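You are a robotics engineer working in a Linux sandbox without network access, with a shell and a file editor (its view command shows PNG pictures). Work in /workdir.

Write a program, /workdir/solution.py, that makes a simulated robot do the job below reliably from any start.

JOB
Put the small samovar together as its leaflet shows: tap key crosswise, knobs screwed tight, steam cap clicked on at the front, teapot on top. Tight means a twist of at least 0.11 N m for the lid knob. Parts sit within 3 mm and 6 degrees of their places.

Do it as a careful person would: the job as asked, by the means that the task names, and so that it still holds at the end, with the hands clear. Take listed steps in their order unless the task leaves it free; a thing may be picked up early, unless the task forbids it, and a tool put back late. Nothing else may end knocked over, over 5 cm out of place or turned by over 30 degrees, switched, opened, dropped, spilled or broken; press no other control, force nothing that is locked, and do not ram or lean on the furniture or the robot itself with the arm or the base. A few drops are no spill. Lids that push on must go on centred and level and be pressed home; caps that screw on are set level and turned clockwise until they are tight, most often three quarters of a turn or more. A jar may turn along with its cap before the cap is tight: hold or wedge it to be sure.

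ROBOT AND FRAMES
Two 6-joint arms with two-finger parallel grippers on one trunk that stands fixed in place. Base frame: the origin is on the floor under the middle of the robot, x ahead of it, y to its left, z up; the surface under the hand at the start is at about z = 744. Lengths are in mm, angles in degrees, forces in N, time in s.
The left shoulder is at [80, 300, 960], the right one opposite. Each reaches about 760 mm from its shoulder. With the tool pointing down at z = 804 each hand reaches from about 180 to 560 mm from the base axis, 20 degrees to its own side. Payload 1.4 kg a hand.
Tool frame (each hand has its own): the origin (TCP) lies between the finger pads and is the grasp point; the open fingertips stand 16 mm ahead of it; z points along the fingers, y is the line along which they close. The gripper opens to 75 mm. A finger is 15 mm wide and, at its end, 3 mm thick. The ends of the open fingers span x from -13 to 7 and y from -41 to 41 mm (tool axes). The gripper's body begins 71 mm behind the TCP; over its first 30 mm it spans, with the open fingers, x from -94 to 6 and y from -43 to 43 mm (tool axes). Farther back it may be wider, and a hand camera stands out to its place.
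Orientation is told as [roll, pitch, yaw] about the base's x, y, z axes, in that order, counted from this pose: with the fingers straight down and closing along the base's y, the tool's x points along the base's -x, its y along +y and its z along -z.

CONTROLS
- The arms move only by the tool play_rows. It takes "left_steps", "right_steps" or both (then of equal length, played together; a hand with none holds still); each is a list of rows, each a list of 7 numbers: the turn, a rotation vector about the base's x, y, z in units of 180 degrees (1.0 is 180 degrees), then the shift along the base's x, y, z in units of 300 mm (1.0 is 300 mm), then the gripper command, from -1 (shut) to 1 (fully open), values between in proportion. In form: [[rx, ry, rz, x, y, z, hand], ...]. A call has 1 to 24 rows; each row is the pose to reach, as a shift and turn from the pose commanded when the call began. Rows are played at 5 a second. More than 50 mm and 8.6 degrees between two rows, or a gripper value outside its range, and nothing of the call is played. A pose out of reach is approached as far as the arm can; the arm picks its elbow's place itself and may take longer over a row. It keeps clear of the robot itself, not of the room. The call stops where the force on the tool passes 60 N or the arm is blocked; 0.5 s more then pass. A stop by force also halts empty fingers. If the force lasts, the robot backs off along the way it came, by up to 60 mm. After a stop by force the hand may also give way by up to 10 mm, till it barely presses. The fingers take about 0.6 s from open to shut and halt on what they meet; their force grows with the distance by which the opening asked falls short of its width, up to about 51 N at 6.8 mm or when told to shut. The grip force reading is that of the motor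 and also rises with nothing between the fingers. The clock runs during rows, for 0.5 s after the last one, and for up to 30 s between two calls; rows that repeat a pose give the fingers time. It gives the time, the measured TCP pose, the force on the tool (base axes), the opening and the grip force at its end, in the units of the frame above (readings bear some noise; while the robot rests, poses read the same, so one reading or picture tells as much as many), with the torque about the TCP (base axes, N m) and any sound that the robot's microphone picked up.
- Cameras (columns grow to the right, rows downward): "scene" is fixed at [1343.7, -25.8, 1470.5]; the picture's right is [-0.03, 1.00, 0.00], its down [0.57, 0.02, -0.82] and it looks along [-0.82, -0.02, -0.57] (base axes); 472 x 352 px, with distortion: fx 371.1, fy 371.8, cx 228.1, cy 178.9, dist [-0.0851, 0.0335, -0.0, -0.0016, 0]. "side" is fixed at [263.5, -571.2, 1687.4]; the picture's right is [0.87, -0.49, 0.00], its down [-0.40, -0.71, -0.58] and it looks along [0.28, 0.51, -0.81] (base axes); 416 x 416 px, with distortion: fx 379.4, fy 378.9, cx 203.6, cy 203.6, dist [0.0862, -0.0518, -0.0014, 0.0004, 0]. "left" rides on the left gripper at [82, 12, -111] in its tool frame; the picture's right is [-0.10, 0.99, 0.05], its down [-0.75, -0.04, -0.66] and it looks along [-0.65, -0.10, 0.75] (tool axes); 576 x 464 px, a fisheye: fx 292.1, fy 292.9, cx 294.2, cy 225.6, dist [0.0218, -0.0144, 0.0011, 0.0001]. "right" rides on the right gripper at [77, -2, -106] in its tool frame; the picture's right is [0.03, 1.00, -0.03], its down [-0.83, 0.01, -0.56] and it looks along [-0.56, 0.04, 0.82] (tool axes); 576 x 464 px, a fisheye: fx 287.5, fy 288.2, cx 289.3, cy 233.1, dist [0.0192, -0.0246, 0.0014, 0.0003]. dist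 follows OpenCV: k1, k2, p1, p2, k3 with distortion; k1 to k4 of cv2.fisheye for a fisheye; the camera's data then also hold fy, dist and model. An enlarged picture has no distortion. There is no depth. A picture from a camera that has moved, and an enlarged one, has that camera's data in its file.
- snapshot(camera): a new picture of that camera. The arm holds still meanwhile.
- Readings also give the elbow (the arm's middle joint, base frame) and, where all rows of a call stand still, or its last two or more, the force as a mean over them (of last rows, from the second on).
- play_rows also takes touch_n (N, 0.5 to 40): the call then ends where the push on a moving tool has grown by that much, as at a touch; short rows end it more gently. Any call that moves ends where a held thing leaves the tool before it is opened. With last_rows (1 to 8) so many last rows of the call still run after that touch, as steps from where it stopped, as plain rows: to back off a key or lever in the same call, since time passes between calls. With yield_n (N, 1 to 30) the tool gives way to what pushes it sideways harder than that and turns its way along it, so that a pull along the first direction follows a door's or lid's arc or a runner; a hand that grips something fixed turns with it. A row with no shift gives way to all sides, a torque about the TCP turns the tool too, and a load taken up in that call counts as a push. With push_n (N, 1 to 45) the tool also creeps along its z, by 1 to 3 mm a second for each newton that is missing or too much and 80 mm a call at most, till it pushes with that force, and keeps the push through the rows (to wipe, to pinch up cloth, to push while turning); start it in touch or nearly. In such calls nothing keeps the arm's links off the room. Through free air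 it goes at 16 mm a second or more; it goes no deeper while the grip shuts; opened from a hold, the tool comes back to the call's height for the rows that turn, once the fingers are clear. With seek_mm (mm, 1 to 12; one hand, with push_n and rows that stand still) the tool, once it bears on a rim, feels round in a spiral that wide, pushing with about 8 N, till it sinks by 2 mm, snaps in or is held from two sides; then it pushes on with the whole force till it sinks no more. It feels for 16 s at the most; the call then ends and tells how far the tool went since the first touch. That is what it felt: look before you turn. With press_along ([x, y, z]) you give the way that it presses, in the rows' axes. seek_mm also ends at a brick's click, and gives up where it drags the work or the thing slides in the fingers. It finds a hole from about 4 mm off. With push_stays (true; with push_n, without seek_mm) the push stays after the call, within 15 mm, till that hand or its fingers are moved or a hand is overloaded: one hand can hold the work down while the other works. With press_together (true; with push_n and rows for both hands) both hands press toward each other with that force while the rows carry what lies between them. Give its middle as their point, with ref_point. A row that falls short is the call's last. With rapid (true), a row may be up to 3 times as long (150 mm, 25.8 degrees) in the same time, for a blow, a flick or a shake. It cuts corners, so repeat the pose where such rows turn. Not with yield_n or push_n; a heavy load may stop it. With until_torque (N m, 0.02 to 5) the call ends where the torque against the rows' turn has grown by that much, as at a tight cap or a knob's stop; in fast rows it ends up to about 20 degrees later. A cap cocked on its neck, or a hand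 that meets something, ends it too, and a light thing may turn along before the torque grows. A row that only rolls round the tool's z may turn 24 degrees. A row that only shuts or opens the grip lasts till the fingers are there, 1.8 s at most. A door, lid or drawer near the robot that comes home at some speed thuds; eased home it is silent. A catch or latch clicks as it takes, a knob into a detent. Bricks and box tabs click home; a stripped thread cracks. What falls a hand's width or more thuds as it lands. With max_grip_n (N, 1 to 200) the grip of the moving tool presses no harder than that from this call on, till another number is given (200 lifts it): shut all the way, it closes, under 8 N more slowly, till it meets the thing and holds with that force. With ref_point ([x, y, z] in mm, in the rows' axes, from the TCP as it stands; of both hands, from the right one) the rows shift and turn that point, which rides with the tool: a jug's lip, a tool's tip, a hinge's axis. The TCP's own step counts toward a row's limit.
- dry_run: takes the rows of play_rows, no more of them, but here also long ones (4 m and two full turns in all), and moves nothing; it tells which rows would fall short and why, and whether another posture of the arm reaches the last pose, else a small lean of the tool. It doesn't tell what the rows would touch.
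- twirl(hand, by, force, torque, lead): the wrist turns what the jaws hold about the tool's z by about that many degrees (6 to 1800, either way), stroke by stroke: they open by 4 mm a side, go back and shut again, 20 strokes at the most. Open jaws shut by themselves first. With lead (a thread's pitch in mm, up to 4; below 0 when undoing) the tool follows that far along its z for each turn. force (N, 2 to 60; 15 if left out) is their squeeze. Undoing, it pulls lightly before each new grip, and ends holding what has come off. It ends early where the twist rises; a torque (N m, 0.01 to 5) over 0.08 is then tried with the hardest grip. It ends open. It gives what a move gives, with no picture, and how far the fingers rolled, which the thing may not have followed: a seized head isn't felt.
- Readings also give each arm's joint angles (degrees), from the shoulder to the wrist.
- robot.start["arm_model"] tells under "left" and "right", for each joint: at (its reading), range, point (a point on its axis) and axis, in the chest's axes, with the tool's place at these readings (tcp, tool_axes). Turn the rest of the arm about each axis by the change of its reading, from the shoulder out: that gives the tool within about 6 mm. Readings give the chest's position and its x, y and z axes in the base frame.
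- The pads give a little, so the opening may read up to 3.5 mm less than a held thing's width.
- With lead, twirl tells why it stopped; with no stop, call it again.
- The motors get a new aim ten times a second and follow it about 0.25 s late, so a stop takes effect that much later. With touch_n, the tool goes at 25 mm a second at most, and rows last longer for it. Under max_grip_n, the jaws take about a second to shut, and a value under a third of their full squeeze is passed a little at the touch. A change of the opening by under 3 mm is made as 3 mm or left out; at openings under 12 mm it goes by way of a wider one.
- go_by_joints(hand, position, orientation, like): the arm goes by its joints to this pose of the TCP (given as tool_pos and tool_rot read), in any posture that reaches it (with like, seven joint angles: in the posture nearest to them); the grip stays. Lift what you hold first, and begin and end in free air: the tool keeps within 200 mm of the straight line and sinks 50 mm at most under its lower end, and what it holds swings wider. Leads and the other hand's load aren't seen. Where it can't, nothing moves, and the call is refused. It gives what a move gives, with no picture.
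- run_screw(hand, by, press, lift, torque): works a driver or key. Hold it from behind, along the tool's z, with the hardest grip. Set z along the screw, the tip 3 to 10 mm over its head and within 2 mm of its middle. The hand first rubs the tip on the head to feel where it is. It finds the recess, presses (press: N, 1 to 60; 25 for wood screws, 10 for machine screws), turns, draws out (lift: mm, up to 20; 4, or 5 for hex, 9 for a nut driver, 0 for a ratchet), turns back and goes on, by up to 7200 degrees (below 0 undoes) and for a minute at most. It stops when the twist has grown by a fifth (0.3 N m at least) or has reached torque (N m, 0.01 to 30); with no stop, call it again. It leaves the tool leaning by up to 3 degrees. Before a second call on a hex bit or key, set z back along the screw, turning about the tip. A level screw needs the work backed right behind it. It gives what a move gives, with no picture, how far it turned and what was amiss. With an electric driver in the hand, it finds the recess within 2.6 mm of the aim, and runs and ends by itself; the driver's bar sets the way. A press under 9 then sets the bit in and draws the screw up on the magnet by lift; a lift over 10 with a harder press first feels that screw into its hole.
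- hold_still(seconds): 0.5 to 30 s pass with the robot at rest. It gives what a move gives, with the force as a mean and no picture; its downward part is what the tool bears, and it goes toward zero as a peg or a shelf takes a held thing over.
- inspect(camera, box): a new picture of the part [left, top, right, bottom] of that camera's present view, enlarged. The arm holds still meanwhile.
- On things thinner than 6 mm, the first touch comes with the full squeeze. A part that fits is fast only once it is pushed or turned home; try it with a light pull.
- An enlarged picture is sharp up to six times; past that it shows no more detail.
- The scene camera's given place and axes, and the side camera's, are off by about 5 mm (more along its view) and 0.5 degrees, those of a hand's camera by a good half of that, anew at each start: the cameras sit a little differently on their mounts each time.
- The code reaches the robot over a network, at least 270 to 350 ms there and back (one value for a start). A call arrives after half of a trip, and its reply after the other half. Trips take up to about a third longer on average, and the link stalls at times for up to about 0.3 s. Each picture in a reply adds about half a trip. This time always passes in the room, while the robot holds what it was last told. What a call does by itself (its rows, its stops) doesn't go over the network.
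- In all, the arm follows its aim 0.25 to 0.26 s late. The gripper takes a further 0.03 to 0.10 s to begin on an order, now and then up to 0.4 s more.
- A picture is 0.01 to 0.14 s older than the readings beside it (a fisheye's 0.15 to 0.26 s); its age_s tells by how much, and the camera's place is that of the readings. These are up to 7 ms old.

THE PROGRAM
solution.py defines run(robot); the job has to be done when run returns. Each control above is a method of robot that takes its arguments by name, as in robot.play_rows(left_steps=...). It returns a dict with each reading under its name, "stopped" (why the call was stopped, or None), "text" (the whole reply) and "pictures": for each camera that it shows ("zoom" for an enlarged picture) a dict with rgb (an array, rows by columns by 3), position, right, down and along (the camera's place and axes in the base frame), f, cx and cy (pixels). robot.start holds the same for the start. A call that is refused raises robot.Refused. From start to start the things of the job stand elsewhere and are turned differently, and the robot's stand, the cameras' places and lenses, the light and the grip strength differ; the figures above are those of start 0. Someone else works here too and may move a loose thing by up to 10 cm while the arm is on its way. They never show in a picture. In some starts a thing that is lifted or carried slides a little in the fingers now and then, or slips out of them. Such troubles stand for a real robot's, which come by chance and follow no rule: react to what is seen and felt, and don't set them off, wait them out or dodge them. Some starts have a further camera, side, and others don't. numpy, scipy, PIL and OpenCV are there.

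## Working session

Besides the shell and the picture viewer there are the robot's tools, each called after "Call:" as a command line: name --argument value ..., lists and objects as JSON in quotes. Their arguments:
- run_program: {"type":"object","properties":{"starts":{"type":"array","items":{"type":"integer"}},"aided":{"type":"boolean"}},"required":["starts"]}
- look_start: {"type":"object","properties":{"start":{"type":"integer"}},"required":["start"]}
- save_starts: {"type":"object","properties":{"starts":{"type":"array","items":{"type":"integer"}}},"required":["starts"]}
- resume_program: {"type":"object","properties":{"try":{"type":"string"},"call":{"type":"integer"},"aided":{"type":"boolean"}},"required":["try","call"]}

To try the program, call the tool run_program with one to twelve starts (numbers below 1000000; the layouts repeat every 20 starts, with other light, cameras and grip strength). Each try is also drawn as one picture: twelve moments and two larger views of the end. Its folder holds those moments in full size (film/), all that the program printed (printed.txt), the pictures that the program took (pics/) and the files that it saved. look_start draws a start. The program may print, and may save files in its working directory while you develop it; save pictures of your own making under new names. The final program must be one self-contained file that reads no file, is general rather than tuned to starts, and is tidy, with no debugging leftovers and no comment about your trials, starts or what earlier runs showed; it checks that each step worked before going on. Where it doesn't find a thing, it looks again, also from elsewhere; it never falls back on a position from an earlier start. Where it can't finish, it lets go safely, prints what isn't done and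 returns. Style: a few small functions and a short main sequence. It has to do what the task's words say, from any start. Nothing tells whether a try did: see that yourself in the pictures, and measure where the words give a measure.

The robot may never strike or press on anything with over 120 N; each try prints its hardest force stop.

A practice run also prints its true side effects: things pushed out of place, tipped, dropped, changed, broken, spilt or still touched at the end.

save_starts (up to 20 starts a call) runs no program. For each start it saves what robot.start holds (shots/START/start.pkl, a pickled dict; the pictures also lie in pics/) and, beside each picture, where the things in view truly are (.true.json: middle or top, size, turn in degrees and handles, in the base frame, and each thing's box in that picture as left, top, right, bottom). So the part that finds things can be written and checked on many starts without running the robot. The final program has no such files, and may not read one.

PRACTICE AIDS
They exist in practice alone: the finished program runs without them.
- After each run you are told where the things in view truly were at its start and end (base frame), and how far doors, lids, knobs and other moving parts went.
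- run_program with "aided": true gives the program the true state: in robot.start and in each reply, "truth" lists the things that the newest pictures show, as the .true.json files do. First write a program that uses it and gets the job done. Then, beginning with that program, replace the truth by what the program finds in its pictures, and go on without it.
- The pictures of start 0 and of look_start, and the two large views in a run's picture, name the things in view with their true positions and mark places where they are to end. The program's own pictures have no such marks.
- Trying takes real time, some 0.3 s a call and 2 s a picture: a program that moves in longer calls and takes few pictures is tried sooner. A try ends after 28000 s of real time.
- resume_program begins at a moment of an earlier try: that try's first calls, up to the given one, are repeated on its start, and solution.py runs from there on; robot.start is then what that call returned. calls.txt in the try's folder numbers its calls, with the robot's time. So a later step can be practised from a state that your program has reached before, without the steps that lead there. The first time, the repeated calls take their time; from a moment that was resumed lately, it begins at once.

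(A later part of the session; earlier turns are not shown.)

```bash
cd /workdir && cat src/d_arm.py src/e_world.py
```

```text
# ---------------------------------------------------------------- arms

DOWN = np.diag([-1.0, 1.0, -1.0])
LIMITS = np.array([[-148, -88, 24, -88, 2, -118], [173, 118, 175, 88, 178, 118]])
UPPER_ARM, FOREARM, WRIST, HAND_LENGTH, HAND_OFFSET = 264.0, 252.2, 74.0, 166.3, 44.0
STIFFNESS = np.radians([80, 80, 80, 10, 10, 10]) * 1000  # N mm per degree
QUIVER = np.array([0.35, 0.85, -0.85, -1.1, 0.5, 0.4])  # degrees that shake each joint free of its friction
WIDE_OPEN = 75.0
FINGERTIP = np.array([3.5, 0, 15.5])  # the corner that is lowest when the fingers lean forward


def aimed(bearing, lean, at=(0, 0, 0)):
    """A tool pose with level jaws, whose fingers point down and lean forward by lean toward a bearing."""
    return pose(rot(bearing * UP) @ rot([0, -lean, 0]) @ DOWN, at)


def posture(base, T):
    """For tool poses T of the arm at base: the degrees left to the nearest joint limit, the places of the elbow and
    the wrist's two hinges, and the axes of the wrist's three joints."""
    x, z = T[..., :3, 0], T[..., :3, 2]
    hinge = T[..., :3, 3] - HAND_OFFSET * x - HAND_LENGTH * z - base
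    out = unit(hinge * [1, 1, 0])
    across = np.cross(UP, out)
    pitch = np.arctan2(-z[..., 2], (z * out).sum(-1))
    ahead = out * np.cos(pitch)[..., None] - UP * np.sin(pitch)[..., None]
    wrist = hinge - WRIST * ahead
    r, h = (wrist * out).sum(-1) - 20, wrist[..., 2]
    bend = np.arccos(np.clip((r * r + h * h - UPPER_ARM ** 2 - FOREARM ** 2) / (2 * UPPER_ARM * FOREARM), -1, 1))
    lift = np.arctan2(h, r) + np.arctan2(FOREARM * np.sin(bend), UPPER_ARM + FOREARM * np.cos(bend))
    elbow = out * (20 + UPPER_ARM * np.cos(lift))[..., None] + UP * (UPPER_ARM * np.sin(lift))[..., None]
    pin = np.cross(across, ahead)
    roll = np.arctan2((np.cross(pin, x) * z).sum(-1), (pin * x).sum(-1))
    swivel = np.arctan2(out[..., 1], out[..., 0]) * -np.sign(base[1])
    sway = np.arcsin(np.clip((z * across).sum(-1), -1, 1))
    joints = np.degrees(np.stack([swivel, -lift, bend, pitch + lift - bend, sway, roll], -1)) + [0, 90, 13.8, -13.8, 90, 0]
    room = np.minimum((joints - LIMITS[0]) * [1, 1, 0.5, 1, 1, 1], LIMITS[1] - joints).min(-1)
    return room, base + np.stack([elbow, wrist, hinge], -2), np.stack([across, pin, z], -1)


def joint_axes(base, T):
    """A point on each joint's axis, and the axes, from the shoulder out."""
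    _, (elbow, wrist, hinge), axes = posture(base, T)
    across, pin, z = axes.T
    points = [base, base + 20 * np.cross(across, UP), elbow, wrist, hinge, hinge]
    return np.array(points), np.array([UP, across, across, across, pin, z])


def bent(base, T, angles):
    """A tool pose after the joints have turned on by some angles."""
    for point, axis, angle in reversed(list(zip(*joint_axes(base, T), angles))):
        T = about(point, angle * axis) @ T
    return T


def yielding(base, T, point, force):
    """By how many degrees the soft joints give way when the tool exerts a force at a point."""
    points, axes = joint_axes(base, T)
    return (np.cross(point - points, force) * axes).sum(1) / STIFFNESS


def glide(poses, base, length=8.0, angle=2.0):
    """Closely spaced poses through the given ones. The tool turns about the upright as the arm's joints allow."""
    path = [poses[0]]
    for A, B in zip(poses, poses[1:]):
        middle = heading(A[:3, 3] + B[:3, 3] - 2 * base)
        turn = wrap(heading(B[:, 1]) - 90 - middle) - wrap(heading(A[:, 1]) - 90 - middle)
        rest = rotvec(rot(-turn * UP) @ B[:3, :3] @ A[:3, :3].T)
        count = int(max(norm(B[:3, 3] - A[:3, 3]) / length, np.hypot(turn, norm(rest)) / angle)) + 1
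        share = np.arange(1, count + 1)[:, None] / count
        stretch = np.tile(np.eye(4), (count, 1, 1))
        stretch[:, :3, :3] = rot(share * turn * UP) @ rot(share * rest) @ A[:3, :3]
        stretch[:, :3, 3] = A[:3, 3] + share * (B[:3, 3] - A[:3, 3])
        path += list(stretch)


class Arm:
    """One arm with its camera. Its pose is the motors' reading, put right by what its pictures have shown."""

    def __init__(self, robot, hand, sounds):
        self.robot, self.hand, self.sounds = robot, hand, sounds
        self.side = 1 if hand == "left" else -1
        self.shoulder = np.array([60.0, 300.0 * self.side, 960.0])
        self.offset, self.slack, self.doubt = np.zeros(3), np.zeros(6), np.diag([0, 0.8, 0.8, 2.5, 2, 2.5]) ** 2
        self.held, self.hold, self.width, self.grip, self.knows_errors = None, None, 0.0, WIDE_OPEN, False
        self.claim = []  # the tool poses that are kept free for this arm while it holds the samovar
        self.take_in(robot.start)
        self.aim, self.sag, self.push = self.read, np.zeros(6), np.zeros(3)
        self.lens = Lens(robot.snapshot(camera=hand)["pictures"][hand])
        self.mount = self.told_mount = inv(self.read) @ self.lens.pose
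        self.finger_match = 0.15
        self.find_fingers()

    def find_fingers(self):
        """Puts the camera's place on the hand right by where it sees the fingers."""
        picture = self.look(self.pose[:3, 3], 58)
        (shape, T), = picture.blockers
        picture.blockers = []
        fit = fit_near(picture, shape, [T], 10, [3, 3, 3, 0.2, 0.2, 0.2], grain=0.015)
        if fit.match > self.finger_match:
            self.mount, self.finger_match = inv(fit.pose) @ T @ self.mount, fit.match

    def take_in(self, reply):
        turn = Rotation.from_euler("xyz", reply[f"{self.hand}_tool_rot"], degrees=True).as_matrix()
        self.read = pose(turn @ DOWN, reply[f"{self.hand}_tool_pos"])
        self.opening, self.reply = reply[f"{self.hand}_opening"], reply

    @property
    def base(self):
        return self.shoulder + self.offset

    @property
    def pose(self):
        return shift(*self.offset) @ bent(self.shoulder, self.read, self.slack)

    def aim_for(self, T, push):
        """The pose to command, so that the soft joints bring the tool to T, bear the held thing and push with a force."""
        point, force = apply(T, FINGERTIP), push
        if self.held:
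            point, force = (T @ self.hold)[:3, 3], push + self.held.weight * UP
        return moved(shift(*-self.offset) @ bent(self.base, T, yielding(self.base, T, point, force) - self.slack), self.sag)

    @property
    def twist(self):
        """The torque (N m) against a clockwise turn about the upright."""
        return self.reply[f"{self.hand}_moment"][2]

    @property
    def load(self):
        """The force (N) with which the tool presses down."""
        return self.reply[f"{self.hand}_force"][2]

    def learn_level(self, up, spread):
        """Learns the joints' errors from a direction that was seen and is known to be the upright."""
        axes, before = joint_axes(self.shoulder, self.read)[1].T[:2], self.pose
        self.doubt = self.doubt + np.diag([0, 0, 0, 0.02, 0.02, 0.02])
        error, weight = rotvec(swing(up, UP))[:2], np.linalg.inv(axes @ self.doubt @ axes.T + spread)
        if error @ weight @ error < 12:
            gain = self.doubt @ axes.T @ weight
            self.slack, self.doubt = self.slack + gain @ error, self.doubt - gain @ axes @ self.doubt
            self.offset = self.offset - gap(before, self.pose)[:3]

    def play(self, aims, **options):
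        """Commands poses, one to a row."""
        steps = np.array([gap(self.aim, T) for T in aims])
        rows = np.c_[steps[:, 3:] / 180, steps[:, :3] / 300, np.full(len(aims), 2 * self.grip / WIDE_OPEN - 1)]
        self.take_in(self.robot.play_rows(**{f"{self.hand}_steps": rows.tolist()}, **options))
        cut_short = self.reply["stopped"] or "out of reach" * ("out of reach" in self.reply["text"])
        self.aim, self.push = (self.read, np.zeros(3)) if cut_short else (aims[-1], self.push)
        self.sounds += re.findall("snap|pop", " ".join(re.findall("heard:.*", self.reply["text"])))
        if self.held and (self.opening < 0.4 * self.width or "left the tool" in cut_short):
            self.held.slip((self.pose @ self.hold)[:3, 3])
            self.held = None
            raise Trouble("it has slipped out of the fingers")
        if cut_short:
            raise Trouble(f"the {self.hand} arm has stopped short: {cut_short}")

    def rows(self, path, pace, push=np.zeros(3)):
        """The aims that take up a push and lead along a path by up to pace mm a row, with a gentle start and end."""
        ramp, self.push = np.linspace(self.push, push, int(norm(push - self.push) / 2) + 1)[1:], push
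        aims = [self.aim] + [self.aim_for(path[0], force) for force in ramp] + [self.aim_for(T, push) for T in path]
        sizes = [gap(A, B) for A, B in zip(aims, aims[1:])]
        way = np.r_[0, np.cumsum([max(norm(s[:3]) / pace, norm(s[3:]) / min(pace, 7.5), 1e-6) for s in sizes])]
        speeds = np.ones(int(way[-1]) + 2)
        speeds[[0, -1]] = 0.5
        marks = np.interp(np.cumsum(speeds) / speeds.sum() * way[-1], way, np.arange(len(way)))
        return [moved(aims[k], sizes[k] * (m - k)) for m in marks for k in [min(int(m), len(sizes) - 1)]]

    def follow(self, path, pace):
        rows = self.rows(path, pace)
        for first in range(0, len(rows), 22):
            self.play(rows[first:first + 22])

    def move(self, T):
        self.follow(glide([self.pose, T], self.base), 9)

    def creep(self, *path, push=np.zeros(3), pace=5.0):
        """Moves slowly along a short path. A fading quiver of the joints brings the tool to rest in spite of their friction."""
        rows = self.rows(path, pace, push)
        rows += [rows[-1]] * 13
        rows = [bent(self.shoulder, T, QUIVER * (-1) ** k * min(k / 15, 1)) for k, T in enumerate(rows[::-1])][::-1]
        for last in range((len(rows) - 1) % 24 + 1, len(rows) + 1, 24):
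            self.play(rows[max(last - 24, 0):last])

    def ease(self):
        """Takes back any push."""
        self.follow([self.pose], 7)

    def find_aim(self):
        """After a stop the commanded pose is not known. In free air it is told by where the arm comes to rest."""
        self.creep(self.pose)
        self.aim = self.aim_for(self.pose, self.push)

    def settle(self, T, within=0.7):
        """Moves to a pose close by and learns by how much the soft joints fall short. Tells whether the way was free."""
        before = self.sag
        for _ in range(5):
            self.creep(T)
            error = gap(self.pose, T)
            if norm(error[:2]) < within and abs(error[2]) < 1.3 * within and norm(error[3:]) < within:
                break
            self.sag = self.sag + error * (0.9 if norm(error[:3]) > 2 else 0.6)
            if norm((self.sag - before)[:3]) > 14:
                self.sag = before
                self.ease()
                return False
        return True

    def lower(self, T, beyond=0.0):
        """Lowers the tool to a pose, or up to some way beyond it, till it is held up. Gives the height that is left."""
        height = gap(T, self.pose)[2]
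        while height > -beyond and gap(T, self.pose)[2] < height + 3:
            height = max(height - 4.5, -beyond)
            self.creep(raised(T, height))
        return gap(T, self.pose)[2]

    def rub(self, T, radius):
        """Pushes down lightly while the tool spirals out from a pose and back to it."""
        spiral = [shift(*(rot(a * UP) @ [radius * np.sin(np.radians(a / 4)), 0, 0])) @ T for a in range(0, 721, 30)]
        self.creep(*spiral, push=-2.5 * UP, pace=1.2)

    def set_grip(self, opening, **options):
        before, self.grip = self.grip, float(np.clip(opening, 0, WIDE_OPEN))
        if options or self.grip != before:
            self.play([self.aim], **options)

    def look(self, point, radius):
        """An enlarged picture of a ball, which knows where the camera and the fingers are."""
        picture = enlarge(self.robot, self.hand, self.lens, apply(inv(self.pose @ self.mount), point), radius)
        self.read = picture.pose @ inv(self.told_mount)
        picture.pose = self.pose @ self.mount
        picture.blockers = [(fingers(round(self.opening)), self.pose)]
        return picture


# ---------------------------------------------------------------- things and where they are

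BOARD_TOP, LID_TOP = 9.0, 13.0
FAIR, GOOD = 0.25, 0.42  # matches of an outline
TINTS = {"brass": lambda r, g, b: b < 0.62 * r,
         "dark": lambda r, g, b: np.clip((0.8 - np.maximum(r, b)) / 0.35, 0, 1) * (b > 0.5 * r) * (b < 1.35 * r + 0.06),
         "white": lambda r, g, b: (g > 0.45) & (b > 0.55 * r) & (b < 1.3 * r),
         "blue": lambda r, g, b: (b > 1.1 * r + 0.05) & (b > g)}


class Grip:
    """A way to take a thing: at some height and way out from its axis, where it has some width, from some turns about
    the axis. cost tells how far the grip is shunned, seat_cost how much more so at the seat."""

    def __init__(self, height, width, turns=range(0, 360, 10), out=0.0, cost=0.0, seat_cost=0.0, when_upright=True):
        self.point, self.width, self.turns = (out, 0, height), width, turns
        self.cost, self.seat_cost, self.when_upright = cost, seat_cost, when_upright


class Thing:
    """A thing on the table.

    period: the turn after which it looks the same, 0 if it is round; tilts: the ways it may lie; home: where to look
    first; parent and seat: its place in the finished samovar; depth: how far it sinks into that place.
    """

    def __init__(self, name, shape, tint, period=0, tilts=(0,), home=None, grips=(), parent=None, seat=None, depth=0.0):
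        self.name, self.shape, self.tint, self.period, self.tilts, self.home = name, shape, tint, period, tilts, home
        self.grips, self.parent, self.seat, self.depth = grips, parent, seat, depth
        self.pose, self.sure, self.seated, self.tight, self.done = None, False, False, False, False
        self.last_near, self.not_at, self.failures, self.turned, self.presses = [], [], 0, 0, 0
        self.squeeze, self.weight = 30.0, 0.15  # N
        self.fair = FAIR  # the least match by which a hand's camera knows it on the table
        self.disturbs = []  # the parts that are checked again once this one is in place
        self.rest = 0.0  # how far over its seat it is let go
        self.fastens, self.loose_fit, self.turn_tolerance, self.shift_tolerance = False, False, 3.5, np.inf
        self.pad_depths, self.viewing_lean, self.tilts_after_fall = (9, 13) if len(tilts) > 1 else (9,), 50, tilts
        self.skews = {0: 0}  # the turns with which it may be set into its seat, to be straightened there, and their costs

    @property
    def centre(self):
        return apply(self.pose, self.shape.centre)

    @property
    def goal(self):
        return self.parent.pose @ self.seat

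    def lose(self, place):
        """Notes that it has gone missing near a place."""
        self.pose, self.seated, self.sure, self.turned, self.last_near = None, False, False, 0, [place]

    def slip(self, place):
        """Notes that it has fallen from a place. Over its seat, it may have dropped into it."""
        self.lose(place)
        self.tilts = self.tilts_after_fall
        if norm((place - self.goal[:3, 3])[:2]) < 12:
            self.pose, self.seated = self.goal, True

    def unspun(self, T, before):
        """A new pose; if the thing is round, without a turn about its axis from the pose before."""
        return T if self.period else pose(swing(before[:3, 2], T[:3, 2]) @ before[:3, :3], T[:3, 3])

    def resting(self, tilt, turn, place):
        """Its pose when it lies on a surface with its middle over a place."""
        R = rot(turn * UP) @ rot([tilt, 0, 0])
        middle = R @ self.shape.core.centre
        return pose(R, place - np.r_[middle[:2], (self.shape.corners @ R[2]).min() * (tilt > 0)])


class Bench:
    """The robot, the table's height and all things on the table."""

    def __init__(self, robot):
        self.robot, self.level, self.rng = robot, 744.0, np.random.default_rng(0)
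        self.sounds = []
        self.arms = [Arm(robot, hand, self.sounds) for hand in HANDS]
        self.fixed = {name: Lens(data) for name, data in robot.start["pictures"].items() if name not in HANDS}
        self.views = {}
        handles = [Grip(136, width, turns, out) for width, turns in ((14.2, (90, 270)), (49.8, (0, 180))) for out in (-98.2, 98.2)]
        self.body = Thing("samovar", BODY, "brass", 360, grips=handles)
        left, right = self.boards = [Thing("lid board", RING_BOARD, "blue", 360), Thing("teapot board", BOARD, "blue", 180)]
        flats = range(15, 360, 30)
        key_grips = [Grip(43, 6, (0, 180)), Grip(43, 33, (90, 270)),
                     *[Grip(11, 11.8, (turn, turn + 180), when_upright=False) for turn in range(60, 121, 15)]]
        pot_grips = [Grip(33, 7.4, [180], 57), Grip(33, 7.4, [0], 57, 1, 25), Grip(58.5, 47, flats, 0, 5, 9)]
        self.key = Thing("tap key", KEY, "brass", 180, (0, 100, 118), left, key_grips, self.body, shift(0, -102.1, 66), 20)
        self.lid = Thing("lid", LID, "brass", 360, (0,), left, [Grip(24, 49, flats)], self.body, shift(z=146.3), 53)
        self.knobs = [Thing(f"lid knob {k + 1}", KNOB, "dark", 0, (0, 90), left, [Grip(24, 22.6)],
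                            self.lid, shift(x, 0, LID_TOP), 10) for k, x in enumerate((-52.6, 52.6))]
        self.cap = Thing("steam cap", CAP, "brass", 0, (0, 90), right, [Grip(11, 18.7)], self.lid, shift(0, -48, LID_TOP), 8)
        self.crown = Thing("crown", CROWN, "brass", 0, (0,), right, [Grip(32, 72), Grip(8, 49.4, when_upright=False)],
                           self.lid, shift(z=30.5), 23)
        self.pot = Thing("teapot", POT, "white", 360, (0,), right, pot_grips, self.lid, shift(z=61.5), 7)
        self.pot_lid = Thing("teapot lid", POT_LID, "white", 0, (0, 127), right, [Grip(24.5, 14.8)], self.pot, shift(z=53.5), 7)
        for small, rest in zip((*self.knobs, self.cap), (3.0, 3.0, 1.7)):
            small.fastens, small.squeeze, small.rest, small.fair = True, 200.0, rest, 0.33
        for loose in (self.crown, self.pot, self.pot_lid):
            loose.loose_fit, loose.rest = True, 1.5
        self.lid.weight, self.crown.weight, self.pot.weight = 1.7, 0.5, 0.9
        self.lid.turn_tolerance, self.crown.shift_tolerance, self.pot.shift_tolerance = 2.2, 1.8, 1.8
        for skew in (30, 60, 90, -60, -30):
            self.key.skews[skew], self.pot.skews[skew], self.pot.skews[-skew] = 12, 3 + abs(skew) / 30, 3 + abs(skew) / 30
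        self.key.viewing_lean, self.lid.viewing_lean, self.pot.viewing_lean = 130, 60, 45
        self.crown.tilts_after_fall, self.pot.tilts_after_fall = (0, 68, 180), (0, 63, 90, 125, 180)
        self.knobs[1].disturbs, self.cap.disturbs, self.pot_lid.disturbs = [self.lid], [self.lid], [self.pot, self.key]
        self.parts = [self.key, self.lid, *self.knobs, self.cap, self.crown, self.pot, self.pot_lid]

    @property
    def clicked(self):
        """Whether the steam cap was heard to snap on, and not to pop off again."""
        return self.sounds[-1:] == ["snap"]

    def other(self, arm):
        return self.arms[arm is self.arms[0]]

    def holder(self, thing):
        return next((arm for arm in self.arms if arm.held is thing), None)

    def standing(self, but=()):
        """The things whose places are known and that no hand holds."""
        return [t for t in (self.body, *self.boards, *self.parts)
                if t.pose is not None and t not in but and not self.holder(t)]

    def obstacles(self, but=(), with_boards=True):
        """Shapes and poses of the things that the arms keep clear of."""
        found = [(t.shape, t.pose) for t in self.standing(but) if with_boards or t not in self.boards]
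        found += [(t.shape, t.goal) for t in self.parts if t.pose is None and t.last_near]
        if not with_boards and self.boards[0].pose is not None:
            found.append((RING, self.boards[0].pose))
        return found

    def free_places(self, thing, count=5):
        """Points near a thing, on or between the boards, that are far from all other things and from the boards' edges."""
        grid = np.r_[thing.centre[:2], self.level] + [(x, y, 0) for x in range(-180, 181, 15) for y in range(-180, 181, 15)]
        grid[:, 2] = [self.floor(p) for p in grid]
        rim = max(thing.shape.core.radius, 36) * np.r_[np.eye(2, 3), -np.eye(2, 3)]
        flat = [all(self.floor(p + step) == p[2] for step in rim) for p in grid]
        table = ConvexHull(np.vstack([apply(t.pose, t.shape.core.corners)[:, :2] for t in self.standing(self.parts)])).equations
        inside = (grid[:, :2] @ table[:, :2].T + table[:, 2]).max(1) < -30
        grid = grid[np.array(flat) & inside & (abs(grid[:, 0] - 420) < 130)]
        low, high = (np.min([shape.distance(apply(inv(T), grid + height * UP), reach)
                             for shape, T in self.obstacles([thing], with_boards=False)], 0)
                     for height, reach in ((15, 60), (130, 110)))
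        merit, places = low + 0.7 * high - 0.15 * norm(grid - thing.centre, axis=1), []
        for point in grid[np.argsort(-merit)]:
            if len(places) < count and all(norm(point - p) > 45 for p in places):
                places.append(point)
        return places

    def floor(self, point):
        """The height of the board, the table or the samovar's lid under a point."""
        if self.lid.done and point[2] > self.lid.pose[2, 3] and norm((point - self.lid.centre)[:2]) < 70:
            return self.lid.pose[2, 3] + LID_TOP
        on_board = any((abs(apply(inv(b.pose), [*point[:2], self.level])[:2]) < [105, 135]).all()
                       for b in self.boards if b.pose is not None)
        return self.level + BOARD_TOP * on_board

    def ledges(self, thing):
        """The middle of the samovar's lid, if a thing has gone missing over it."""
        return [apply(self.lid.pose, LID_TOP * UP) for place in thing.last_near if self.floor(place) > self.level + BOARD_TOP]

    def on_board(self, point):
        """The point under or over this one at the boards' height."""
        return np.r_[point[:2], self.level + BOARD_TOP]

    def grounded(self, thing, T, eye):
        """A pose moved along the line of sight till the thing rests on what is under it."""
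        line = apply(T, thing.shape.centre) - eye
        drop = self.floor(eye + line) - apply(T, thing.shape.corners)[:, 2].min()
        return shift(*(line * drop / line[2])) @ T if thing.parent else T

    def update(self, thing, T):
        """Notes a thing's new pose; the parts that sit on it go along."""
        for part in self.parts:
            if part.seated and part.parent is thing:
                self.update(part, T @ inv(thing.pose) @ part.pose)
        thing.pose = T

    def stack(self, thing):
        """The other things that make up the samovar, if this one is part of it."""
        members = [self.body] + [part for part in self.parts if part.seated]
        return [t for t in self.standing([thing]) if t in members and thing in members]

    def figure(self, thing):
        """The shape of a thing with the parts that are fast on it, hidden in part by the rest of the samovar."""
        plain, marks, bulk = list(thing.shape.plain), list(thing.shape.marked), []
        for other in self.stack(thing):
            solids = [Placed(solid, inv(thing.pose) @ other.pose) for solid in other.shape.solids]
            shown = (other.done or other.tight) and other.parent is thing is self.lid
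            (bulk if not shown else plain if other is self.crown else marks).extend(solids)
        shape = Shape(*plain, marks=marks, bulk=bulk)
        for whole, own in ((shape, thing.shape), (shape.core, thing.shape.core)):
            whole.centre, whole.radius = own.centre, own.radius
        return shape

    def blocked(self, picture, thing):
        """The picture, told which loose things may hide this one."""
        view = copy.copy(picture)
        view.blockers = picture.blockers + [(a.held.shape, a.pose @ a.hold) for a in self.arms if a.held not in (None, thing)]
        view.riders = len(view.blockers)
        view.blockers += [(t.shape, t.pose) for t in self.standing([thing, *self.boards, *self.stack(thing)])]
        view.blockers += [(fingers(round(arm.opening)), arm.pose) for arm in self.arms if arm.claim]
        return view
```

```bash
cd /workdir && cat src/f_plan.py
```

```text
# ---------------------------------------------------------------- planning

LEANS = np.r_[-130:-70:10, -70:80:5, 80:131:10]
PLAY = 14.0
ASTRIDE = 12.0  # the opening at which the fingers ride on the steam cap's cone
HANDY = np.array([430.0, 0.0])  # where both hands reach the samovar well
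FREE_THREAD = 1050  # degrees by which a knob runs down its stud before it may come tight
TRUNK = Shape(box((-130, 165), (-420, 420), (875, 920)), box((-130, 150), (-120, 120), (600, 880)),
              rod((0, 0, 900), (0, 0, 1500), 45), *[rod((60, y, 900), (60, y, 1020), 55) for y in (-300, 300)])


@lru_cache(None)
def hand_balls(opening):
    """Rows of (x, y, z, radius) that cover the hand, with a margin that grows away from the fingertips."""
    balls = [(-44, 0, z, 35) for z in (-100, -133, -166)] + [(x, 5, -122, 12) for x in (0, 25, 50, 70)] + [(88, 5, -116, 21)]
    balls += [(x, y * max(27, opening / 2 + 5), -69, 19) for x in (-78, -44, -10) for y in (-1, -0.33, 0.33, 1)]
    for z, back, thick, count in [(14, -7, 3, 3), (8, -12, 4, 3), (0, -19, 5, 4), (-13, -30, 7, 4), (-28, -47, 12, 4),
                                  (-46, -80, 19, 5)]:
        balls += [(x, side * (opening + thick) / 2, z, thick / 2)
                  for x in np.linspace(back + thick / 2, 5.5 - thick / 2, count) for side in (-1, 1)]
    balls = np.array(balls, float)
    balls[:, 3] += 0.03 * norm(balls[:, :3], axis=1)
    return balls


def distance_of(points, radii, obstacles):
    """For each row of balls: how far the nearest one is from the obstacles, up to 30 mm."""
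    result = np.full(points.shape[:2], 30.0)
    for shape, T in obstacles:
        near = np.nonzero(norm(points - apply(T, shape.centre), axis=2) < shape.radius + 30 + radii)
        if len(near[0]):
            distance = shape.distance(apply(inv(T), points[near]), 75) - radii[near[1]]
            result[near] = np.minimum(result[near], distance)
    return result.min(1)


def arm_balls(arm, poses, opening, load=None):
    """For each tool pose the middles of the balls that cover an arm and its load, and the balls' radii."""
    balls = hand_balls(round(opening))
    if load:
        balls = np.vstack([balls, np.c_[apply(arm.hold, load.shape.balls[:, :3]), load.shape.balls[:, 3]]])
    hand = balls[:, :3] @ poses[:, :3, :3].transpose(0, 2, 1) + poses[:, None, :3, 3]
    _, places, axes = posture(arm.base, poses)
    links = [[0.75, 0.25, 0], [0.5, 0.5, 0], [0.25, 0.75, 0], [0, 1, 0], [0, 0.5, 0.5]] @ places
    motor = places[:, 2:] - [[35], [66]] * axes[:, None, :, 1]
    return np.concatenate([hand, links, motor], 1), np.r_[balls[:, 3], np.full(6, 42.0), 45]


def room_taken(arm, poses):
    """An arm at some tool poses, as an obstacle for the other arm."""
    points, radii = arm_balls(arm, np.array(poses), arm.opening)
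    return Balls(points, radii + 10), np.eye(4)


def clearance(bench, arm, poses, opening, obstacles, load=None):
    """For each tool pose: how far an arm and its load keep from the obstacles and the robot, and how far from the table."""
    holding = [room_taken(other, other.claim) for other in bench.arms if other.claim and other is not arm]
    points, radii = arm_balls(arm, poses, opening, load)
    return np.c_[distance_of(points, radii, [*obstacles, *holding, (TRUNK, shift(*arm.offset))]),
                 (points[..., 2] - radii).min(1) - bench.level]


def route(bench, arm, goal):
    """A clear path from the tool to a goal, through poses drawn at random where the straight way is barred."""
    other, rng = bench.other(arm), bench.rng
    obstacles = bench.obstacles() + [room_taken(other, [other.pose])]
    if arm.held is bench.key and not bench.lid.seated:
        obstacles.append((Shape(rod((0, 0, 100), (0, 0, 500), 50)), bench.body.pose))

    def apart(poses, T):
        cosine = ((poses[..., :3, :3] * T[:3, :3]).sum((-1, -2)) - 1) / 2
        return np.hypot(norm(poses[..., :3, 3] - T[:3, 3], axis=-1), 120 * np.arccos(np.clip(cosine, -1, 1)))

    def margins(poses):
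        return np.c_[clearance(bench, arm, poses, arm.opening, obstacles, arm.held), posture(arm.base, poses)[0]]

    def free(poses, care):
        near_ends = [m - 1.5 + care * apart(poses, T)[:, None] * [0.12, 0.25, 0.02] for m, T in zip(at_ends, ends)]
        return (margins(poses) >= np.minimum(np.minimum(*near_ends), care * np.array([18, 75, 4]))).all(1)

    def drawn():
        T, spread = straight[int(np.clip(rng.uniform(-0.3, 1.3), 0, 0.999) * len(straight))], rng.uniform(15, 110)
        at = T[:3, 3] + spread * (rng.normal(size=3) + 0.7 * UP)
        if rng.random() < 0.3:
            return aimed(heading(at - arm.base) + rng.normal(0, 25), rng.uniform(10, 70), at)
        return pose(T[:3, :3] @ rot([0, rng.normal(0, 0.2 * spread), 0]), at)

    ends = np.array([arm.pose, goal])
    at_ends, straight = margins(ends), glide(ends, arm.base)
    if free(straight, 1).all():
        return straight
    for count, care in ((150, 1), (500, 1), (500, 0.4)):
        nodes = np.array([drawn() for _ in range(count)])
        nodes = np.concatenate([ends, nodes[free(nodes, care)]])
        to_go, queue, reached = apart(nodes, goal), [(0.0, 0.0, 0, [])], set()
        for _ in range(5 * count):
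            while queue and queue[0][2] in reached:
                heapq.heappop(queue)
            if not queue:
                break
            _, length, k, before = heapq.heappop(queue)
            if before and not free(glide(nodes[[before[-1], k]], arm.base, 12, 5), care).all():
                continue
            if k == 1:
                return glide(nodes[before + [k]], arm.base)
            reached.add(k)
            for i, step in enumerate(apart(nodes, nodes[k])):
                heapq.heappush(queue, (length + step + 1.3 * to_go[i], length + step, i, before + [k]))
    raise Trouble("no clear way for the arm")


@lru_cache(None)
def grasps(thing):
    """A table of the kinds of grasp, and for each kind the tool's poses in the thing's frame."""
    kinds, poses, count = [], [], max(len(grip.turns) for grip in thing.grips)
    for grip, depth, lean in itertools.product(thing.grips, thing.pad_depths, LEANS):
        cost = grip.cost + min(((lean - 25) / 40) ** 2, 4) + (depth - thing.pad_depths[0]) / 3
        kinds.append((grip.width, lean, cost, grip.seat_cost + (max(lean - thing.viewing_lean, 0) / 10) ** 2, grip.when_upright))
        poses.append([aimed(turn, lean, grip.point) @ shift(1.5, 0, -depth) for turn in np.resize(grip.turns, count)])
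    middle = thing.shape.core.centre  # lying, it may also be taken by its two ends
    for side, extra in itertools.product((-90, 90), range(0, 360 // count, 15)):
        kinds.append((2 * middle[2], 90, 4, 0, False))
        poses.append([spin(turn + extra) @ pose(rot([side, 0, 0]) @ DOWN, middle) @ shift(1.5, 0, -10)
                      for turn in range(0, 360, 360 // count)])
    if thing.shape is CAP:  # the fingers' back edges may also be laid level across its top
        for extra, (lean, x, z) in itertools.product((0, 5), [(-50, 17, -3.8), (-50, 24, 4.7), (-46, 31.5, 14)]):
            kinds.append((ASTRIDE, lean, 100, 0, True))
            poses.append([aimed(turn + extra, lean, 17 * UP) @ shift(x, 0, z) for turn in range(0, 360, 360 // count)])
    return np.rec.fromrecords(kinds, names="width, lean, cost, seat_cost, when_upright"), np.array(poses)


def backed_off(T, width, distance):
    """Tool poses drawn back from a grasp: sideways where the thing leaves the fingers no play, else up and back."""
    way = UP - T[..., :3, 2] if width + PLAY / 2 < WIDE_OPEN else 0.5 * UP + unit(T[..., :3, 0] * [1, 1, 0])
    T = T.copy()
    T[..., :3, 3] += distance * unit(way)
    return T


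def vantage(T, width):
    """The tool poses from which a hand looks at a thing before and after a grasp."""
    return raised(backed_off(T, width, 55), 15)


def awkwardness(bench, arm, thing, T, tools, width, rise):
    """How awkward it is to come to a thing at pose T, or to raise it from there, with each of some tool poses."""
    stops = np.stack([tools, backed_off(tools, width, 22), vantage(tools, width), raised(tools, rise)], 1)
    room = posture(arm.base, stops)[0].min(1)
    floor = min(apply(T, thing.shape.corners)[:, 2].min(), bench.level + BOARD_TOP) - bench.level
    opening, cost = min(width + PLAY, WIDE_OPEN), np.full(len(tools), np.inf)
    usable = np.flatnonzero((room > 3) & (abs(tools[:, 2, 1]) < 0.6))
    usable = usable[clearance(bench, arm, tools[usable], opening, [])[:, 1] > floor - 1]
    if len(usable):
        others = bench.obstacles([thing])
        near = clearance(bench, arm, tools[usable], opening, others + [(thing.shape, T)]) - [0, floor - 2]
        usable, near = usable[near.min(1) > -4], near.min(1)[near.min(1) > -4]
        far = clearance(bench, arm, stops[usable, 1:].reshape(-1, 4, 4), opening, others)[:, 0].reshape(-1, 3)
        clear = np.minimum(near, (far - [1, 6, 1]).min(1))
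        sideways = wrap(heading(tools[usable, :3, 1].T) - 90 - heading(T[:3, 3] - arm.base))
        cost[usable] = (np.maximum(20 - room[usable], 0) / 11) ** 2 + (np.maximum(5 - clear, 0) / 3) ** 2 + (sideways / 90) ** 2
        spot, eyes = apply(T, (thing.depth + 3) * UP), (tools[usable] @ arm.mount)[:, None, :3, 3]
        sight = spot + np.linspace(0.2, 0.8, 9)[:, None] * (eyes - spot)
        cost[usable] += np.clip((8 - distance_of(sight, np.zeros(9), others)) / 4, 0, 4)
    return cost


def grasp_costs(bench, thing, T, rise):
    """The awkwardness of each grasp of a thing at pose T, by arm, kind and turn."""
    kinds, poses = grasps(thing)
    costs = np.full((2, *poses.shape[:2]), np.inf)
    widths = set(kinds.width[kinds.when_upright | (T[2, 2] < 0.98)])
    for (k, arm), width in itertools.product([(k, arm) for k, arm in enumerate(bench.arms) if not arm.claim], widths):
        tools = T @ poses[kinds.width == width]
        cost = awkwardness(bench, arm, thing, T, tools.reshape(-1, 4, 4), width, rise)
        costs[k, kinds.width == width] = cost.reshape(tools.shape[:2])
    return costs


class Move:
    """One carrying of a thing: the arm, its grasp and the grasp's width, and the stopover it leads to, if any."""

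    def __init__(self, bench, thing, taking, leaving, stopover=None):
        kinds, poses = grasps(thing)
        costs = taking + (leaving if thing.period == 360 else leaving.min(2, keepdims=True)) + kinds.cost[:, None]
        costs = costs + thing.failures * np.random.default_rng(thing.failures).uniform(0, 2, (2, len(kinds), 1))
        arm, kind, turn = np.unravel_index(costs.argmin(), costs.shape)
        self.cost, self.arm, self.grasp, self.width = costs.min(), bench.arms[arm], poses[kind, turn], kinds.width[kind]
        self.lean, self.stopover = kinds.lean[kind], stopover


def stopovers(bench, thing):
    """Poses in which a thing may be set down for a new grasp."""
    standing, balls = thing.pose[2, 2] > 0.98, thing.shape.balls
    middle = apply(thing.pose, thing.shape.core.centre)
    places = bench.free_places(thing)
    if standing and thing.period == 360:
        places = [np.r_[middle[:2], bench.floor(middle)], *places[:min(thing.failures, 3)]]
    poses = [thing.resting(0, turn, place) for place in places for turn in range(0, thing.period or 1, 30)]
    if not standing:
        poses += [thing.resting(tilt, turn, place) for tilt in thing.tilts[1:2] for place in places[:3] for turn in range(0, 360, 30)]
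    others = bench.obstacles([thing], with_boards=False)
    return [T for T in poses if distance_of(apply(T, balls[:, :3])[None], balls[:, 3], others)[0] > 3]


def plan(bench, thing):
    """The next move of a part: to its seat, or to the first of up to two stopovers if no one grasp suits both ends."""
    def cheapest(costs, stops):
        moves = [Move(bench, thing, costs, there + onward + 3, T) for T, there, onward in stops]
        return min([Move(bench, thing, costs, at_seat)] + moves, key=lambda move: move.cost)

    taking = grasp_costs(bench, thing, thing.pose, 30)
    at_seat = np.min([grasp_costs(bench, thing, thing.goal @ spin(skew), thing.depth + 25) + cost
                      for skew, cost in thing.skews.items()], 0) + grasps(thing)[0].seat_cost[:, None]
    best = cheapest(taking, [])
    if best.cost > 7:
        stops = [(T, grasp_costs(bench, thing, T, 30), np.inf) for T in stopovers(bench, thing)]
        for _ in range(2):
            stops = [(T, there, cheapest(there, [s for s in stops if s[2] < 40]).cost) for T, there, _ in stops]
        best = cheapest(taking, stops)
    return best


def placing(bench, arm, goal, rise, skews):
    """The cost and the pose, of all that look like a goal or are skewed from it, in which the held thing is best set down."""
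    goals = np.array([[goal @ spin(skew + turn) for turn in range(0, 360, arm.held.period or 5)] for skew in skews])
    costs = [awkwardness(bench, arm, arm.held, alike[0], alike @ inv(arm.hold), arm.width, rise) + cost
             for cost, alike in zip(skews.values(), goals)]
    return np.min(costs), goals.reshape(-1, 4, 4)[np.argmin(costs)]


def seating(bench, arm):
    return placing(bench, arm, arm.held.goal, arm.held.depth + 25, arm.held.skews)


def plan_turn(bench, thing, turn=0):
    """The grasp by which a seated part is best turned a little."""
    costs = np.maximum(*(grasp_costs(bench, thing, thing.pose @ spin(angle), 0) for angle in (0, turn)))
    return Move(bench, thing, costs, np.zeros_like(costs))


def plan_sweep(bench, key):
    """The grasp that would take the key by its faces if it stood crosswise, opened wide enough for it as it stands."""
    kinds, (thin, wide) = grasps(key)[0], (grip.width for grip in key.grips[:2])
    costs = grasp_costs(bench, key, key.goal, 0) + 99 * ((kinds.width > thin) | (kinds.lean < 25))[:, None]
    move = Move(bench, key, costs, np.zeros_like(costs))
    move.grasp, move.width = spin(gap(key.pose, key.goal)[5]) @ move.grasp, wide
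    return move


def steadying(bench, thing, force):
    """A push on a part that points into the samovar's foot, so that it keeps the samovar from sliding and tipping."""
    return force * unit(0.3 * (bench.body.pose[:3, 3] - thing.centre) - 130 * UP)


def plan_strokes(bench, knob):
    """The grasp from which a knob is best turned clockwise, with the angle of a stroke. The last strokes are short."""
    last, moves = knob.turned >= FREE_THREAD, []
    costs = grasp_costs(bench, knob, knob.pose, 0)
    for sweep in (40, 60, 90, 120, 150):
        ahead = [np.roll(costs, k, 2) for k in range(sweep // 10 + 1 + last)]
        along = 0.7 * costs + np.mean(ahead, 0) + 0.3 * np.max(ahead, 0) + (100 if last else 360) / sweep
        moves.append(Move(bench, knob, along, np.zeros_like(costs)))
        moves[-1].sweep = sweep
    return min(moves, key=lambda move: move.cost)


def plan_press(bench, cap):
    """The grasp in which the cap is best pressed hard: one in which the joints give way little.

    If a press has not done it, the cap may have slid through the fingers. They are then laid across its top.
    """
    (kinds, poses), costs = grasps(cap), grasp_costs(bench, cap, cap.pose, 0)
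    for k, kind, turn in np.argwhere(costs < 65):
        base, tool = bench.arms[k].base, cap.pose @ poses[kind, turn]
        angles = yielding(base, tool, cap.centre, steadying(bench, cap, 40))
        room = posture(base, bent(base, tool, angles - bench.arms[k].slack))[0]
        costs[k, kind, turn] += (norm(angles) / 10) ** 2 + max(8 - room, 0)
    if cap.presses % 3:
        costs += np.where(kinds.width == ASTRIDE, -112, 15)[:, None]
    return Move(bench, cap, costs, np.zeros_like(costs))


def plan_hold(bench, body, part, planner):
    """The grasp of a handle of the samovar that leaves the other hand the best moves at a part and at the lid."""
    (kinds, poses), costs = grasps(body), grasp_costs(bench, body, body.pose, 0)
    groups = 4 * np.arange(2)[:, None, None] + 2 * (poses[..., 0, 3] > 0) + (kinds.lean[:, None] > 70)
    moves = [Move(bench, body, costs, np.where(groups == k, 0, np.inf)) for k in range(8)]
    for move in moves:
        move.arm.claim = [body.pose @ move.grasp, vantage(body.pose @ move.grasp, move.width)]
        move.cost += planner(bench, part).cost + min(plan_turn(bench, bench.lid).cost, 60) / 4 if move.cost < 20 else np.inf
        move.arm.claim = []
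    return min(moves, key=lambda move: move.cost)


def plan_drag(bench, body):
    """The move that slides the samovar a short way over free table, toward where both hands reach it."""
    goals = np.array([shift(*(rot(turn * UP) @ [40, 0, 0])) @ body.pose for turn in range(0, 360, 15)])
    room = distance_of(np.array([apply(T, BODY.balls[:, :3]) for T in goals]), BODY.balls[:, 3],
                       bench.obstacles([body, *bench.stack(body)]))
    goal = goals[(norm(goals[:, :2, 3] - HANDY, axis=1) - 5 * np.minimum(room, 15)).argmin()]
    return Move(bench, body, grasp_costs(bench, body, body.pose, 0), grasp_costs(bench, body, goal, 0), goal)
```

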